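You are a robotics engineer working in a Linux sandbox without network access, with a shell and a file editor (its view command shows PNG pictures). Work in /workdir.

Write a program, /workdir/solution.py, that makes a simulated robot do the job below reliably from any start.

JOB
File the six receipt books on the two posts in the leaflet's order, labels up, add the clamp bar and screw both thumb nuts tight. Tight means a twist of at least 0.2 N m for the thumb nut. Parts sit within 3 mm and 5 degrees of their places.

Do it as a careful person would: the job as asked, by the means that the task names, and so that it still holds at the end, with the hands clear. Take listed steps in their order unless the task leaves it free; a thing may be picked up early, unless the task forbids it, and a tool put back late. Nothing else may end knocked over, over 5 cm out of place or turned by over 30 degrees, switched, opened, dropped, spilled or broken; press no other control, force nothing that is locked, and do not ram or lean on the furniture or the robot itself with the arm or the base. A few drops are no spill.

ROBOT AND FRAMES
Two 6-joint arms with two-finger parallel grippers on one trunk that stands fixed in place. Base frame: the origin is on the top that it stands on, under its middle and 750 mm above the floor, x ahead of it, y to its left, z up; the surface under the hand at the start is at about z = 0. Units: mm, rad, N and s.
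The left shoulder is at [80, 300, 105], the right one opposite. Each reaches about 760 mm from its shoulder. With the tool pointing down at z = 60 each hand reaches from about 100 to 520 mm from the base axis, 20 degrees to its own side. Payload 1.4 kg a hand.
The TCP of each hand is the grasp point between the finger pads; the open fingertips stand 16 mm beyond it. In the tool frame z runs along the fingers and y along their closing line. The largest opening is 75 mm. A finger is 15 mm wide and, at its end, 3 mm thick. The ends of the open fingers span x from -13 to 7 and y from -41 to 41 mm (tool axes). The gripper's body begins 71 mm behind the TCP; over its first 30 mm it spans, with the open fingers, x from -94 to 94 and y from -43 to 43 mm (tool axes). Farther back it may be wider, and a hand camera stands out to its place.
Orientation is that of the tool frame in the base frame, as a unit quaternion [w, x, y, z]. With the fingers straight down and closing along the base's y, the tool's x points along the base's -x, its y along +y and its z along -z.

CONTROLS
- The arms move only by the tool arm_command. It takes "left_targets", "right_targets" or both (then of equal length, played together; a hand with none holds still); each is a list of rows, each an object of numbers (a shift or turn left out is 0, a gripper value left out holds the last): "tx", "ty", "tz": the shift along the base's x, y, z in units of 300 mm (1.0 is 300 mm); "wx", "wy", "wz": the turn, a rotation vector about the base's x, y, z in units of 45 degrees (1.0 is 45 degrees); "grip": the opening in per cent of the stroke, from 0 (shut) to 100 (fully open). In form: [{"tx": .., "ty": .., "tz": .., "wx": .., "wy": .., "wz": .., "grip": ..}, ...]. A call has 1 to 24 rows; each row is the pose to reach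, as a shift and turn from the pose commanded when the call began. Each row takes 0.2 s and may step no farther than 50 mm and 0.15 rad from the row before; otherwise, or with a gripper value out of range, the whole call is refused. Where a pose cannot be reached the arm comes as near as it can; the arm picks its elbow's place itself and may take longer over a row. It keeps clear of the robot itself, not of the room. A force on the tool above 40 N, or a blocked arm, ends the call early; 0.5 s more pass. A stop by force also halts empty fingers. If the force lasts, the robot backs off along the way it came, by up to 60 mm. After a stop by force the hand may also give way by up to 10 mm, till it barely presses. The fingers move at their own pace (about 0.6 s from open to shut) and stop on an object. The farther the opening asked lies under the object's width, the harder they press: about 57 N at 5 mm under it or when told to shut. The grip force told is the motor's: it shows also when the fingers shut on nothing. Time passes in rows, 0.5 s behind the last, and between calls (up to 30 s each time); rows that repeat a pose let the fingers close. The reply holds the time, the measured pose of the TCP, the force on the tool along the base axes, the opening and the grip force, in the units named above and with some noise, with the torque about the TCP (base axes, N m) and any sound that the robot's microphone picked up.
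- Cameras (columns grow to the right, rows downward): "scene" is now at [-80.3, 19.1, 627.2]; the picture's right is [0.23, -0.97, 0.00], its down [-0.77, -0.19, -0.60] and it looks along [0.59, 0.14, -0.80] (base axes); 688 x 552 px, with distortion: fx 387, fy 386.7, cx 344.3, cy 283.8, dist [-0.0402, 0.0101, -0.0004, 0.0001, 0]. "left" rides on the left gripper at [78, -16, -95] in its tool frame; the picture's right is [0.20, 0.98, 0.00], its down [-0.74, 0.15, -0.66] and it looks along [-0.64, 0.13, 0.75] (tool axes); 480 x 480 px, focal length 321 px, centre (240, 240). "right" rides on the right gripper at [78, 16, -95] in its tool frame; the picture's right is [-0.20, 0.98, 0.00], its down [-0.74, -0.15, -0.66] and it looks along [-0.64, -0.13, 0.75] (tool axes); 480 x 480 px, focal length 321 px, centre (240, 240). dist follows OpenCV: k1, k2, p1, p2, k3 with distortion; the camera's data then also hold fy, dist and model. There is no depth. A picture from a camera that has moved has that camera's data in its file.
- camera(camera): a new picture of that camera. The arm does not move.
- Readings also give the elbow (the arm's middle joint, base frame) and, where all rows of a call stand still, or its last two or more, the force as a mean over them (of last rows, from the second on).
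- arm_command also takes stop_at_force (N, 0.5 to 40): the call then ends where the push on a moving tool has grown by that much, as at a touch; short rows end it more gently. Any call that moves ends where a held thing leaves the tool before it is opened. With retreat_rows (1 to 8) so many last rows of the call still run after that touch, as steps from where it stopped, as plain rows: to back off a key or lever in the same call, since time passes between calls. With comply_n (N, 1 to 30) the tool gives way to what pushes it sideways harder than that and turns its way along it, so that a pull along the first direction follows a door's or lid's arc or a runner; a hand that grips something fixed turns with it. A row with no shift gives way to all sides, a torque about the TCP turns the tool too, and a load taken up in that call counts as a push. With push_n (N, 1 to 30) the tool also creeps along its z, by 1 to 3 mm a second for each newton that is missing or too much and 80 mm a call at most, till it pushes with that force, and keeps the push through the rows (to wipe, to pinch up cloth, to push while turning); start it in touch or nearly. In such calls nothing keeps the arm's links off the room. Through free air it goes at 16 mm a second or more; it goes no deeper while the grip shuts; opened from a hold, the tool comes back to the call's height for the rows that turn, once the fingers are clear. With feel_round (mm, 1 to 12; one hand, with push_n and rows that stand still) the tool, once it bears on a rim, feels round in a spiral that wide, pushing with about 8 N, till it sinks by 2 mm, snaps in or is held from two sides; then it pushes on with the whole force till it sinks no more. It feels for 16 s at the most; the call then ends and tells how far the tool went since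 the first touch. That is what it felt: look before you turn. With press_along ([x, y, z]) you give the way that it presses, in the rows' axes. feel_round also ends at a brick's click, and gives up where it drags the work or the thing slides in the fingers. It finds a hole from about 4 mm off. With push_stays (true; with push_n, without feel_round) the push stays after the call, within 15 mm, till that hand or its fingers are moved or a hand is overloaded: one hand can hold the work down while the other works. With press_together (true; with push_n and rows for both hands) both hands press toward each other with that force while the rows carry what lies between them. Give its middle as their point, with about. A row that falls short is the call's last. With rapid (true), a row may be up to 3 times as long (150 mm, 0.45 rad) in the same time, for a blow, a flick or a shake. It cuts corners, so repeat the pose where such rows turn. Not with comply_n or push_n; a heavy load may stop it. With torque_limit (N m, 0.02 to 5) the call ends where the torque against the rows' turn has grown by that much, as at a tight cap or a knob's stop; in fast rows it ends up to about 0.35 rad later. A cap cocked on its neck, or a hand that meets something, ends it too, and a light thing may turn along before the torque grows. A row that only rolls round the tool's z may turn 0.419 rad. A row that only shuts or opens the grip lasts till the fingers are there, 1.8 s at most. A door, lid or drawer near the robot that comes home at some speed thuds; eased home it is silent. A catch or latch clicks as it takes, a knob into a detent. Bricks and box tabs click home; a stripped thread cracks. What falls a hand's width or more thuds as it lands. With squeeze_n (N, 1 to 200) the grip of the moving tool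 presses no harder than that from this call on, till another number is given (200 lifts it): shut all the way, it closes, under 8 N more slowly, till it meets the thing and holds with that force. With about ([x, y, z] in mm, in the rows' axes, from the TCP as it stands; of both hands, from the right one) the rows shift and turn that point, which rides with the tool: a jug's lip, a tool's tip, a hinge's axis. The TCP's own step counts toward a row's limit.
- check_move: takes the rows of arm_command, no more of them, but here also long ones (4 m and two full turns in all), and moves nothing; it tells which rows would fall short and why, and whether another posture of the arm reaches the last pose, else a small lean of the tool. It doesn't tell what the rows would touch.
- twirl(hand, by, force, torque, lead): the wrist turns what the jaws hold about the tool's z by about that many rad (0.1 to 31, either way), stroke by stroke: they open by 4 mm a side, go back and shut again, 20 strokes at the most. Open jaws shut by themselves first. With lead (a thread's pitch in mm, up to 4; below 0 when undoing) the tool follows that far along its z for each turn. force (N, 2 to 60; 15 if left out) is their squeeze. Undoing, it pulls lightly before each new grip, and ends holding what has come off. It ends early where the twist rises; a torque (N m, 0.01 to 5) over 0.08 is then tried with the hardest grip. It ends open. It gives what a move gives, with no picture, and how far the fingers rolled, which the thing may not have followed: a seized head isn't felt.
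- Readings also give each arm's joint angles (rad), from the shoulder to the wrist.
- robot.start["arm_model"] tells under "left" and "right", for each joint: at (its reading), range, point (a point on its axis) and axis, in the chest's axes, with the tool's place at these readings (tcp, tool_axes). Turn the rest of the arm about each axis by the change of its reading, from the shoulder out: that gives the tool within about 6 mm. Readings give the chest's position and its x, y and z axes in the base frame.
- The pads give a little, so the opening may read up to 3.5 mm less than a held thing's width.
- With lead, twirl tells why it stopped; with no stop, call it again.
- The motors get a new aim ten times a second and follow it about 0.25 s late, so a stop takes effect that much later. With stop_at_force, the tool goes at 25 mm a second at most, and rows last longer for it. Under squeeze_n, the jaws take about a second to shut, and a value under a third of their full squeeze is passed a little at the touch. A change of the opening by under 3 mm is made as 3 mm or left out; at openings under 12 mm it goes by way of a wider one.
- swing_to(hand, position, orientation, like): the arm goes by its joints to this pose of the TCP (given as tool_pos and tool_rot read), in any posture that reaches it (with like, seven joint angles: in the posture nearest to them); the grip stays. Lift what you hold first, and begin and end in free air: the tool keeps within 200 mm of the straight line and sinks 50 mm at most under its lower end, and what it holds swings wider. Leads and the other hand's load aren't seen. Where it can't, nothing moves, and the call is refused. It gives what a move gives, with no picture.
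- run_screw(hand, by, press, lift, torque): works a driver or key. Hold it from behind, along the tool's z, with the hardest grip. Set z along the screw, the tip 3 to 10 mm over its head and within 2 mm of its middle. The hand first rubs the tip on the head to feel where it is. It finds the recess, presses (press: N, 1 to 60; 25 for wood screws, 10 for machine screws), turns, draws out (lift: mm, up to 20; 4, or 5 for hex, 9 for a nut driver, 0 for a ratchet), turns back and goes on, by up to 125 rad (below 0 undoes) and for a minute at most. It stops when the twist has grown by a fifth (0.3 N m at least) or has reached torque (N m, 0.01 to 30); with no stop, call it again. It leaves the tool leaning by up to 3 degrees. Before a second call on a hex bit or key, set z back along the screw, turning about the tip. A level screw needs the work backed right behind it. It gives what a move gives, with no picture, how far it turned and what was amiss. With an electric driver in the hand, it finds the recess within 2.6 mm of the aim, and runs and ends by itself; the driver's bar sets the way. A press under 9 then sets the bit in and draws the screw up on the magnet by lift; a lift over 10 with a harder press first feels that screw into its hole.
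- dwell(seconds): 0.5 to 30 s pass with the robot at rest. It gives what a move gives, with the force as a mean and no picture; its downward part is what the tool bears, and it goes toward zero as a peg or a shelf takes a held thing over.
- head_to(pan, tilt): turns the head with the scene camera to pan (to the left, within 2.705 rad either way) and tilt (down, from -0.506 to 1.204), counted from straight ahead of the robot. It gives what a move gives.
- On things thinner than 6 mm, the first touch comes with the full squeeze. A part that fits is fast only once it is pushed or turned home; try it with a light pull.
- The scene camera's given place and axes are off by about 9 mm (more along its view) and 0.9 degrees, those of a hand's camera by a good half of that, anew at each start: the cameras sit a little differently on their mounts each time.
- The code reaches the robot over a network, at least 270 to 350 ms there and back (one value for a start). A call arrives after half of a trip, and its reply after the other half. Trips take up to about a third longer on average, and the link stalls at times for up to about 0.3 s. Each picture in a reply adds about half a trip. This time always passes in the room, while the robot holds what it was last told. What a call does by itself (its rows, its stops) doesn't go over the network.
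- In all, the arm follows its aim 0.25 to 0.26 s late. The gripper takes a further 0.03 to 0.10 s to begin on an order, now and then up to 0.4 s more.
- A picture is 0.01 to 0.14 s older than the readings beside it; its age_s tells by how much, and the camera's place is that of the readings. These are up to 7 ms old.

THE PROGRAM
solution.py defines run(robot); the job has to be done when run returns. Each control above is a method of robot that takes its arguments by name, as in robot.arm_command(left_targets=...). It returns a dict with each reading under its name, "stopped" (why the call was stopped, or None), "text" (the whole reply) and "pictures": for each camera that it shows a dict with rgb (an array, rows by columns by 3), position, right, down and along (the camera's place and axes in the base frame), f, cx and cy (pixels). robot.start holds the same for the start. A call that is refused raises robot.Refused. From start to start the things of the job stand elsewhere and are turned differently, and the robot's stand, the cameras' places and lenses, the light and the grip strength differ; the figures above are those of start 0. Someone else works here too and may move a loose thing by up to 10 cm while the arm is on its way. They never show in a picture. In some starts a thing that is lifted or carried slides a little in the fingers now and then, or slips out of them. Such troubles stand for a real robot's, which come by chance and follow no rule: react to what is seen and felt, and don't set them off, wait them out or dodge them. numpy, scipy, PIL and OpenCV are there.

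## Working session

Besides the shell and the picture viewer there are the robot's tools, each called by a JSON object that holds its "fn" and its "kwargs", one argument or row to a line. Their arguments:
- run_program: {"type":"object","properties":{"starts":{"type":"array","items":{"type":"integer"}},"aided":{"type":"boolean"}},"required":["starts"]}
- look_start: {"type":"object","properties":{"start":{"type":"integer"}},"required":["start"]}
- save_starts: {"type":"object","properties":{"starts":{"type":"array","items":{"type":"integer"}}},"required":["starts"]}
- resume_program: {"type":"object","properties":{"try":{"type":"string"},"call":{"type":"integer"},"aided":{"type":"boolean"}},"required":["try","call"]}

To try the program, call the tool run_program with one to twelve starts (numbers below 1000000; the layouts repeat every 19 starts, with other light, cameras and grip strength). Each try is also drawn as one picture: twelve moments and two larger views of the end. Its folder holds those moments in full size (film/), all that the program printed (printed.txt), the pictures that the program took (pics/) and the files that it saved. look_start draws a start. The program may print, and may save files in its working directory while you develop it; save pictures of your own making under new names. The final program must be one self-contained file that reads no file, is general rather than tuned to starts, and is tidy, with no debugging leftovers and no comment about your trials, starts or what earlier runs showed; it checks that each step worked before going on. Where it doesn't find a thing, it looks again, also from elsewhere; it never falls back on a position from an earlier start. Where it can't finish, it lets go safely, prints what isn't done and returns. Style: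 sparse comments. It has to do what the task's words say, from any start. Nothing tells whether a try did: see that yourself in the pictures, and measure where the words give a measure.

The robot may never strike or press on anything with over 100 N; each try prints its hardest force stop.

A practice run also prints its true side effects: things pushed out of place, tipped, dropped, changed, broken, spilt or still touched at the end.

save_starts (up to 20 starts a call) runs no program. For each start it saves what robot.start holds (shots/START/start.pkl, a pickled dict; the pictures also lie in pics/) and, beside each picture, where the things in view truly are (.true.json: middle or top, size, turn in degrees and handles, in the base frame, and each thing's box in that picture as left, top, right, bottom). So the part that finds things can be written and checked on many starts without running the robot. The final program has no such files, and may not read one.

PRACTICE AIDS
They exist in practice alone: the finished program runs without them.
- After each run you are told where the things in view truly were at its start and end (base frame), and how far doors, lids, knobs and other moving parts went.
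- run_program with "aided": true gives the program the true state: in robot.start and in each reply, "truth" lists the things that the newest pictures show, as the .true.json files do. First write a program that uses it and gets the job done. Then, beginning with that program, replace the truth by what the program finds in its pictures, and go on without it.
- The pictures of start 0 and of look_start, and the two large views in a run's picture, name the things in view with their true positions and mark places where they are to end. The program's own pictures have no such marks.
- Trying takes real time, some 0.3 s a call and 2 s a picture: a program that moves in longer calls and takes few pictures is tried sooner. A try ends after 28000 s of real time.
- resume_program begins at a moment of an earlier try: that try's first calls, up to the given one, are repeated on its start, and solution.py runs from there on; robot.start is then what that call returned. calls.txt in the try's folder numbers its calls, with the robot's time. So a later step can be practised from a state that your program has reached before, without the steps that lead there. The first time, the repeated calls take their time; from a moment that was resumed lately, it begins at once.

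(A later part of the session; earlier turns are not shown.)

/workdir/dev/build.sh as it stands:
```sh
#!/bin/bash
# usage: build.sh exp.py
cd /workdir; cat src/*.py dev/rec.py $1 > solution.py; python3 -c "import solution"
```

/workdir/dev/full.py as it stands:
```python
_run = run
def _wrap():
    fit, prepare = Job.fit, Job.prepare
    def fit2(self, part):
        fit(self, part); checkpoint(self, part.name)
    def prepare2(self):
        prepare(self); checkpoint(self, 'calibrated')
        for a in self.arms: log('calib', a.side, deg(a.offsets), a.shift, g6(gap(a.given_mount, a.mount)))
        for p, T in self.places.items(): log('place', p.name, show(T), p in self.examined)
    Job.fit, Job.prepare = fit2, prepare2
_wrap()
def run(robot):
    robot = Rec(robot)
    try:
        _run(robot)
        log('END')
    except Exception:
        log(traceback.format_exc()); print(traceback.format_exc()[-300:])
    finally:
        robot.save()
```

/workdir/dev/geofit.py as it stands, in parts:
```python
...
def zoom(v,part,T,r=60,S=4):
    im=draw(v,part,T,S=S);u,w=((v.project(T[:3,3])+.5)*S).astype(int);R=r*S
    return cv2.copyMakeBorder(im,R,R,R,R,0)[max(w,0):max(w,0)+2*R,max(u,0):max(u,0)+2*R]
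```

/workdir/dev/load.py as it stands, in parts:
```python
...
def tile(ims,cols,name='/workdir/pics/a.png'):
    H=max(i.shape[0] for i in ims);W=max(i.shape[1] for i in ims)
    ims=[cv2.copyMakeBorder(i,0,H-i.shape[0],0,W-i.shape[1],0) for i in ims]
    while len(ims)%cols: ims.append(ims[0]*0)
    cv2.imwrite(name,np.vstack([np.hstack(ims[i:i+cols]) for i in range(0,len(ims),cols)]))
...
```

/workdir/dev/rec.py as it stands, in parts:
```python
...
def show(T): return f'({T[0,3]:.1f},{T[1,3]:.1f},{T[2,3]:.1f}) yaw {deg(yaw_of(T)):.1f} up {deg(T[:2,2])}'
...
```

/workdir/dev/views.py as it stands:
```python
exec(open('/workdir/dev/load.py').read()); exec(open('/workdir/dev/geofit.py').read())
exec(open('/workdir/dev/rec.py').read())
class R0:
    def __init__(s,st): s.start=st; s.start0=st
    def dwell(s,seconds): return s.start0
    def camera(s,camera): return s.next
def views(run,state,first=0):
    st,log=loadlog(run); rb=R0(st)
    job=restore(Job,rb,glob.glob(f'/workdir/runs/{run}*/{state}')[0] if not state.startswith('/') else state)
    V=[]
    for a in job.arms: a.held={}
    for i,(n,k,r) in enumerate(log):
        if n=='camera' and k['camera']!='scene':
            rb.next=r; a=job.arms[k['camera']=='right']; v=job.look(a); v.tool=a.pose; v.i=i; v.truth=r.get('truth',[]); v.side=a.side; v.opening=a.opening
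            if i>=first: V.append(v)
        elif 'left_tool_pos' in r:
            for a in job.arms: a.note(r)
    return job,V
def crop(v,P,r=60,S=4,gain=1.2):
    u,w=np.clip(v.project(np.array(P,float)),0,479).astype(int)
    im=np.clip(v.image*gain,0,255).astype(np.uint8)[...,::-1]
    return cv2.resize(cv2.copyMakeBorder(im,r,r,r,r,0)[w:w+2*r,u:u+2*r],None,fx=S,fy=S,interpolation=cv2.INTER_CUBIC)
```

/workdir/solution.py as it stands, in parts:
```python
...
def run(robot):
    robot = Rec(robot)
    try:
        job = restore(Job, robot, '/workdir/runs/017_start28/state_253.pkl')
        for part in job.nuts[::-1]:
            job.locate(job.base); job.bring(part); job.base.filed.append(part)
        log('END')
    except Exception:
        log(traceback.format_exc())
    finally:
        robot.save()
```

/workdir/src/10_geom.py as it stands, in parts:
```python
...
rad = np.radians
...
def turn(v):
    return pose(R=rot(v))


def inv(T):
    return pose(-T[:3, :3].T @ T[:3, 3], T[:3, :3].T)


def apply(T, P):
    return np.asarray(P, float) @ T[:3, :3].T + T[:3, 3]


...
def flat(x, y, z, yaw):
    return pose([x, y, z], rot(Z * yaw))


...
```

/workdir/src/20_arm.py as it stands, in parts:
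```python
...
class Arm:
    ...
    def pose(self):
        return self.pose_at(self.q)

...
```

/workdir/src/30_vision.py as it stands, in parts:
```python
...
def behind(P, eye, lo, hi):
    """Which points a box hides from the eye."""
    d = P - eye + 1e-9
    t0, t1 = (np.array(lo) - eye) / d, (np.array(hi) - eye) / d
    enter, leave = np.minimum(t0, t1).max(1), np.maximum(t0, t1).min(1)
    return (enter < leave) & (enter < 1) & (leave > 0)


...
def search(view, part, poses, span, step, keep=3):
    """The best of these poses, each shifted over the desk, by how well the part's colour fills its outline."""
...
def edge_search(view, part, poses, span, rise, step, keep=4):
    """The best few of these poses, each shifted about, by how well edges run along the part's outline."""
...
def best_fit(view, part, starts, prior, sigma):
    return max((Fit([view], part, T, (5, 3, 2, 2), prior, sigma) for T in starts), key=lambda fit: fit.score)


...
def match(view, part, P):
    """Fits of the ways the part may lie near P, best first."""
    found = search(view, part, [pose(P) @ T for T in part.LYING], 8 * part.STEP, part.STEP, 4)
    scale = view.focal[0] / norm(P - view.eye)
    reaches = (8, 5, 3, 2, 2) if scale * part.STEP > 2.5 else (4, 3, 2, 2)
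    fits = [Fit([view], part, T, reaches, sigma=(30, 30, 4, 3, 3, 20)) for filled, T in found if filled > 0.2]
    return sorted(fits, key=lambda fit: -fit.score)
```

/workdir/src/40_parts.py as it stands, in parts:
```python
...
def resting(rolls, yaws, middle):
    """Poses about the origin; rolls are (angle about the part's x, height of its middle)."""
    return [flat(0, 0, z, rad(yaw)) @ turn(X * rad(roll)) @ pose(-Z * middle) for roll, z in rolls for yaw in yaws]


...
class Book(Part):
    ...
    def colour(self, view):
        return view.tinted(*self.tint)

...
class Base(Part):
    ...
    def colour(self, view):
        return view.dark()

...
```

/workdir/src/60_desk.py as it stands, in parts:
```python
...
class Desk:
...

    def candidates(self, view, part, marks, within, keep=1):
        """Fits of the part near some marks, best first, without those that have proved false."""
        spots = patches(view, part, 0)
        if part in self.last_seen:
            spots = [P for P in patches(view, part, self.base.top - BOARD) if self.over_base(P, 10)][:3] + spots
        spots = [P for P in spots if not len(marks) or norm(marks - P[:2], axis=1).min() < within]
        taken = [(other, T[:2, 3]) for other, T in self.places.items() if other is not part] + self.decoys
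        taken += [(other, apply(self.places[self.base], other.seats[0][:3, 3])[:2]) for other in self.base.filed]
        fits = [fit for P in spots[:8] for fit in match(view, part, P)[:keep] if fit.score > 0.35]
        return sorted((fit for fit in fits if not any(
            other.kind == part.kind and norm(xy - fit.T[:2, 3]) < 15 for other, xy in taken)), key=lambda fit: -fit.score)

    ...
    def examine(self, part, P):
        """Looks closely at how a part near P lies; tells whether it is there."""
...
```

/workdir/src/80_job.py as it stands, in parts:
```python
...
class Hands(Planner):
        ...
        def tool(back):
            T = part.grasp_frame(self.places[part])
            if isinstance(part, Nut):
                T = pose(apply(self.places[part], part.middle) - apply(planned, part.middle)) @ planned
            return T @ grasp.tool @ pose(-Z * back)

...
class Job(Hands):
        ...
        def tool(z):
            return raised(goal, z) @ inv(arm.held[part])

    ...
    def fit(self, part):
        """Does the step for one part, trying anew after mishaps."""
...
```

```bash
cd /workdir; cut -c1-200 runs/024_start28/debug.txt
```

```text
 260  558.0    examine second thumb nut [465.25 -98.85  13.78] 
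        0.88 (462.7,-98.1,9.0) yaw 5.8 up [0.31 0.04] 
        0.88 (462.8,-98.1,9.0) yaw -4.9 up [0.11 0.04] 
        0.87 (462.7,-98.1,9.1) yaw -4.1 up [ 0.19 -0.06] 
        0.71 (464.2,-94.1,5.3) yaw 7.4 up [ 3.27 -7.38]
 260  558.0 second thumb nut (462.7,-98.1,9.0) yaw 5.8 up [0.31 0.04] left 2.7 [-4.    6.93 21.86] [ 0.25 -0.43 -0.87] direct
 265  575.5    refit second thumb nut 0.9 69 [ 3.6  1.   6.3 -0.6  0.2  0. ]
 267  577.4    refit second thumb nut 0.91 70 [ 0.1 -1.3 -0.8 -0.4 -0.4  0. ]
 271  587.6    at grasp [ 0.4  0.3  0.6 -0.  -0.  -0. ]
 272  589.2    opening 24.2 49.9
 274  590.9    hold 0.83 45 [ 2.2 -0.2 -1.6  0.3 -0.1 -0.2] 24.2 49.8
 274  590.9    shift [ 9.99 -0.44  0.  ]
 277  599.6    hold 0.82 45 [-0.1  0.1  0.1 -0.4  0.1  0.2] 24.2 50.3
 277  599.6    base June book 0.99 72 [-0.4 -0.2  3.5 -0.1  0.7  0.2] [1.04 0.5  1.06]
 277  599.6    posts 0.89 17 [-0.3 -0.  -0.6 -0.   0.  -0.2]
 280  610.2       peck [0. 0.] [ 0.61 -0.92] [-0.24] [-0.6 -0.8  0. ] [-1.7  0.8  2.8]
 281  615.7       peck [-0.5  0.5] [-1.83  0.98] [-6.4] [-0.2 -0.  -0. ] [ 2.4 -3.2  2.2]
 282  615.7    hold 0.81 45 [-0.2 -0.1  0.3  0.4  0.1 -0.2] 24.1 50.1
 282  615.7    base June book 1.0 81 [1.6 1.  2.5 0.4 0.9 0.3] [0.25 0.31 0.61]
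 282  615.7    posts 0.32 11 [-0.1 -0.6 -0.3  0.  -0.   0.2]
 282  615.7       sunk [-0.27  2.62 -5.77]
 283  619.6    nut turned (37.4,15.6,96.5) yaw 45.1 up [-0.33  0.61] [ 0.6 -3.6  2.5]
 286  622.2    seated 0.97 [-1.5  1.1  4.1 -0.5 -1.1  0. ]
 291  639.3    examine first thumb nut [ 440.63 -274.29   13.69] 
        0.52 (444.0,-275.7,20.4) yaw -6.0 up [-0.94 -1.23] 
        0.52 (444.0,-275.8,20.4) yaw 0.2 up [-1.38 -0.04] 
        0.46 (437.5,-272.1,16.8) yaw 48.6 up [ 37.13 -20.15] 
        0.45 (436.8,-279.0,17.8) yaw 128.7 up [37.53 18.23]
 298  659.7    examine first thumb nut [400   0  12]
 302  670.5    examine first thumb nut [330.   0.  12.]
 306  680.1    examine first thumb nut [480.   0.  12.]
 310  689.1    examine first thumb nut [ 330. -150.   12.]
 314  702.0    examine first thumb nut [330. 150.  12.] 
        0.65 (287.1,106.3,-3.2) yaw -2.8 up [ -1.99 -39.83] 
        0.64 (281.1,91.3,9.7) yaw 176.9 up [ 2.16 39.7 ] 
        0.64 (316.9,105.4,-2.5) yaw -3.0 up [ -2.21 -39.73] 
        0.62 (321.4,89.6,9.9) yaw 177.2 up [ 1.95 40.13]
 317  710.8 Traceback (most recent call last):
  File "solution.py", line 1893, in run
    job.locate(job.base); job.bring(part); job.base.filed.append(part)
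                          ~~~~~~~~~^^^^^^
  File "solution.py", line 1710, in bring
    plan, at_once = self.plan(part)
                    ~~~~~~~~~^^^^^^
  File "solution.py", line 1406, in plan
    raise Failed('no hand can take it')
<run_path>.Failed: no hand can take it
```

```bash
cd /workdir; cat > /tmp/e1.py <<'E'
exec(open('/workdir/dev/views.py').read())
job,V=views('024','/workdir/runs/017_start28/state_253.pkl')
nut=job.nuts[0]; ims=[]
T0=pose([445,-275,0.5])
for v in V:
    if 286<v.i+254<=292:
        print(v.i,v.side,v.eye,v.tool[:3,3],v.tool[:3,2])
        v.solids={}
        for f in job.candidates(v,nut,np.array([[440,-274.]]),130,3)[:4]: print('   ',round(f.score,2),show(f.T))
        f=best_fit(v,nut,edge_search(v,nut,[T0],8,6,1.0),None,(8,8,8,3,3,3)); print('  true',f.score,show(f.T))
        ims.append(cv2.resize(np.clip(v.image,0,255).astype(np.uint8)[...,::-1],(600,600))); ims.append(zoom(v,nut,f.T,50,6))
        ims.append(cv2.resize(cv2.cvtColor(np.uint8(255*nut.colour(v)),8),(600,600)))
tile(ims,3)
E
python3 /tmp/e1.py
```

```text
35 right [ 363.26 -346.31  134.62] [ 456.28 -273.7    63.93] [ 0.23  0.26 -0.94]
    0.57 (439.6,-280.7,17.1) yaw 141.9 up [26.06 33.3 ]
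    0.55 (438.4,-279.0,17.1) yaw 120.0 up [35.96 20.77]
    0.47 (445.2,-273.7,18.7) yaw 2.0 up [ 1.09 -2.14]
  true 0.7304632 (444.2,-275.1,0.4) yaw -0.0 up [ 0.35 -0.22]
37 right [ 366.25 -199.49  134.15] [ 440.43 -290.41   62.37] [ 0.27 -0.21 -0.94]
    0.57 (439.4,-271.2,16.1) yaw 36.2 up [ 24.93 -34.04]
    0.55 (437.9,-272.3,16.5) yaw 55.7 up [ 35.15 -24.  ]
    0.49 (444.5,-277.1,19.0) yaw 3.3 up [-1.46 -0.19]
  true 0.70955056 (443.9,-276.9,-0.5) yaw -0.0 up [0.25 0.55]
```

View /workdir/pics/a.png

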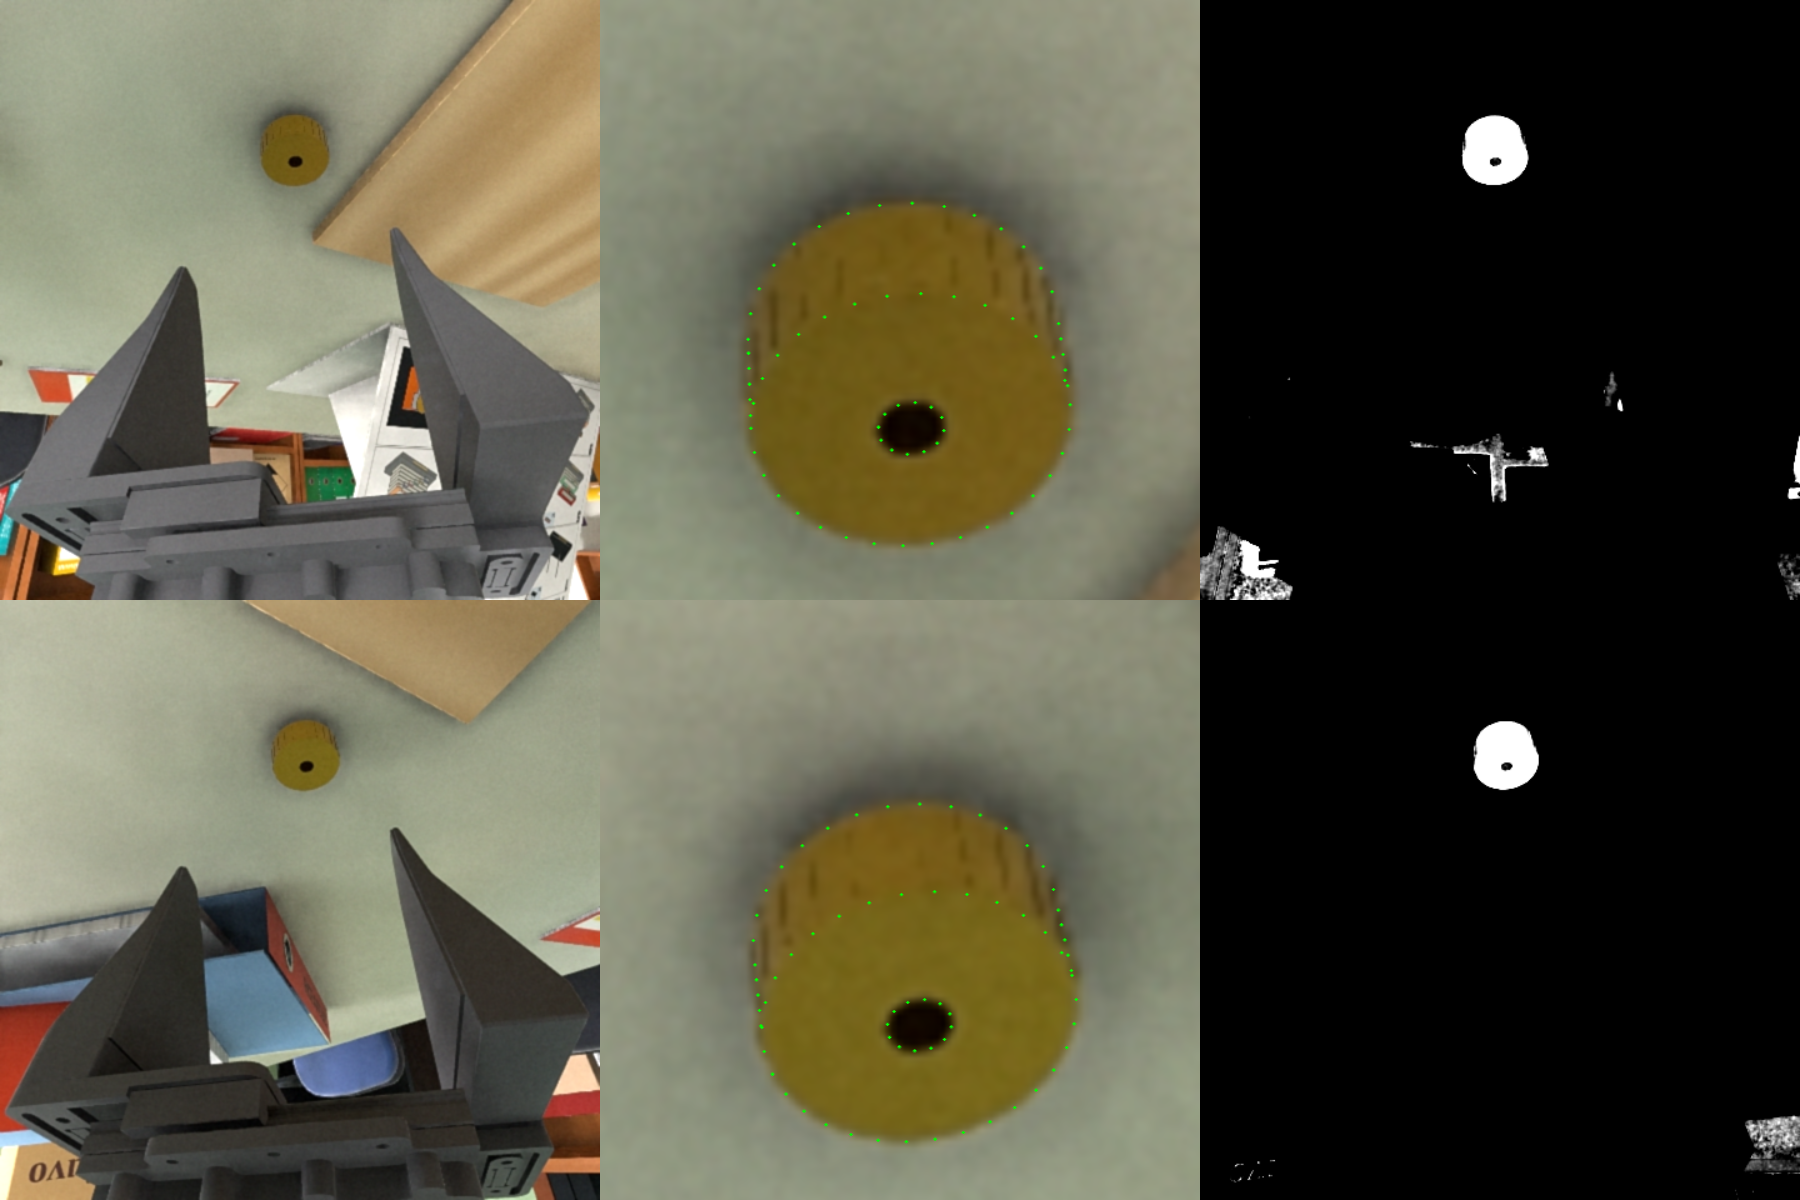

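```bash
cd /workdir; python3 - <<'E'
def sub(path, old, new, count=1):
    s=open(path).read(); assert old in s, (path, old); open(path,'w').write(s.replace(old,new,count))
sub('src/40_parts.py','''    """Poses about the origin; rolls are (angle about the part's x, height of its middle)."""
    return [flat(0, 0, z, rad(yaw)) @ turn(X * rad(roll)) @ pose(-Z * middle) for roll, z in rolls for yaw in yaws]
''','''    """Poses about the origin, a list for each of the rolls: (angle about the part's x, height of its middle)."""
    return [[flat(0, 0, z, rad(yaw)) @ turn(X * rad(roll)) @ pose(-Z * middle) for yaw in yaws] for roll, z in rolls]
''')
sub('src/30_vision.py','''    found = search(view, part, [pose(P) @ T for T in part.LYING], 8 * part.STEP, part.STEP, 4)
''','''    found = [guess for poses in part.LYING
             for guess in search(view, part, pose(P) @ poses, 8 * part.STEP, part.STEP, max(2, 4 // len(part.LYING)))]
''')
sub('src/60_desk.py','''    def candidates(self, view''','''    def buried(self, view, P):
        """Whether the stack stands between the camera and a point."""
        if not self.base.filed:
            return False
        P, eye = apply(inv(self.places[self.base]), [P, view.eye])
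        return behind(P[None], eye, [-77, -29, -30], [77, 26, self.base.top - 3])[0]

    def candidates(self, view''')
sub('src/60_desk.py','''        fits = [fit for P in spots[:8] for fit in match(view, part, P)[:keep] if fit.score > 0.35]
''','''        fits = [fit for P in spots[:8] for fit in match(view, part, P)[:keep]
                if fit.score > 0.35 and (part is self.base or not self.buried(view, apply(fit.T, part.middle)))]
''')
E
cat > /tmp/e2.py <<'E'
exec(open('/workdir/dev/views.py').read())
import sys
job,V=views('024','/workdir/runs/017_start28/state_253.pkl')
nut=job.nuts[0]
for i,P in((35,[440,-274,13.]),(58,[330,150,12.]),(4,[465,-98,13.])):
    vs=[v for v in V if i<=v.i<=i+2]
    for v in vs: v.solids={}
    job.views_of=lambda *a: vs
    job.places.pop(nut,None); job.examined.discard(nut)
    t=time.time(); print([v.i for v in vs],job.examine(nut,np.array(P)),time.time()-t)
E
python3 /tmp/e2.py; sed -n 1,200p /tmp/plan_test.py | head -40
```

```text
    examine first thumb nut [ 440. -274.   13.] 
        0.76 (443.7,-275.9,0.4) yaw -3.7 up [0.66 0.3 ] 
        0.75 (443.6,-275.8,0.6) yaw -4.3 up [0.64 0.07] 
        0.75 (443.6,-275.8,0.6) yaw -5.3 up [0.69 0.07] 
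        0.75 (443.7,-275.9,0.4) yaw -2.4 up [0.66 0.21]
[35, 37] True 0.46390247344970703
    examine first thumb nut [330. 150.  12.]
[60] False 0.2756228446960449
    examine first thumb nut [465. -98.  13.] 
        0.43 (462.9,-91.2,10.5) yaw -2.9 up [ -1.11 -38.81]
[4, 6] False 0.3402581214904785
import sys
exec(open('/workdir/dev/load.py').read())
class FR:
    class Refused(Exception): pass
    def __init__(s,st): s.start=st
    def camera(s,camera): return s.start
    def check_move(s,**k): return {'text':''}
for L in map(int,sys.argv[1:]):
    st=pickle.load(open(f'/workdir/shots/{L}/start.pkl','rb'))
    job=Job(FR(st)); job.park=lambda arm: None
    t=time.time(); job.survey(); print('layout',L,'survey',round(time.time()-t,1),'missing',[p.name for p in [job.base]+job.parts if p not in job.places], show(job.places[job.base]))
    job.survey=lambda: None
    job.places[job.base]=flat(*job.places[job.base][:2,3],0,yaw_of(job.places[job.base]))
    for p in job.parts:
        if p not in job.places: continue
        t=time.time()
        try:
            plan,once=job.plan(p)
            print(f'   {p.name:18s}',show(job.places[p]),plan.arm.side,round(plan.cost,1),'direct' if once else 'RELAY',round(time.time()-t,1),'s')
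        except Failed as f: print('   ',p.name,show(job.places[p]),'FAILED',f,round(time.time()-t,1))
        job.places.pop(p); job.base.filed.append(p)
    for n in job.nuts:
        t=time.time(); c,arm,tool,start,ang=job.turning(n,job.places[job.base]); print('   turning',round(c,1),arm.side,round(deg(ang)),tool[:3,2],round(time.time()-t,1))
```

```bash
cd /workdir; dev/build.sh dev/full.py; timeout 500 python3 /tmp/plan_test.py 0 11 2>&1 | cut -c1-150
```

```text
layout 0 survey 1.8 missing ['March book'] (270.5,108.5,-0.7) yaw -8.3 up [0.12 0.08]
   January book       (266.2,-155.7,11.3) yaw -94.8 up [-1.08 -0.11] left 2.5 direct 0.3 s
   February book      (358.5,334.2,9.1) yaw -94.3 up [-0.31  0.36] left 1.2 direct 0.2 s
   April book         (182.4,-145.4,10.6) yaw -97.8 up [-0.93 -0.32] left 2.3 direct 0.2 s
   May book           (274.9,337.3,8.9) yaw -89.4 up [-1.38  0.57] left 1.2 direct 0.2 s
   June book          (349.1,-166.4,10.3) yaw -99.0 up [-0.86  0.11] left 6.0 direct 0.3 s
   clamp bar          (438.6,248.5,9.0) yaw 108.4 up [ 5.9  -0.39] left 1.2 direct 0.1 s
   first thumb nut    (435.8,-209.1,8.5) yaw -115.8 up [-37.76  18.  ] right 5.7 direct 0.8 s
   second thumb nut   (328.8,-284.1,16.7) yaw 174.5 up [ 3.85 40.53] right 8.1 RELAY 0.9 s
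   turning 1.9 left 165 [ 0.  0. -1.] 0.4
   turning 2.2 left 165 [ 0.  0. -1.] 0.4
layout 11 survey 2.2 missing ['May book'] (391.3,175.5,5.0) yaw -90.5 up [-0.43  0.13]
   January book       (320.8,-109.3,15.2) yaw -88.5 up [-1.13  0.53] left 3.1 direct 0.2 s
   February book      (424.1,409.0,11.1) yaw -87.4 up [-0.73 -1.21] left 1.6 direct 0.2 s
   March book         (216.6,345.3,10.9) yaw 178.7 up [-1.15 -1.96] left 4.2 direct 0.2 s
   April book         (235.2,-109.3,15.7) yaw -91.1 up [-1.21  0.2 ] left 3.6 direct 0.1 s
   June book          (406.1,-110.3,13.3) yaw -92.3 up [-0.04  0.38] left 5.8 direct 0.2 s
   clamp bar          (413.8,297.5,5.7) yaw 3.2 up [ 2.76 -6.2 ] left 2.3 direct 0.1 s
   first thumb nut    (489.0,-86.7,7.5) yaw -110.8 up [-38.98  14.49] left 4.0 direct 0.4 s
   second thumb nut   (481.2,-193.2,7.8) yaw -116.3 up [-37.65  18.6 ] right 8.6 RELAY 1.6 s
   turning 3.2 left 150 [ 0.26  0.   -0.97] 0.1
   turning 3.8 left 135 [ 0.26  0.   -0.97] 0.2
```

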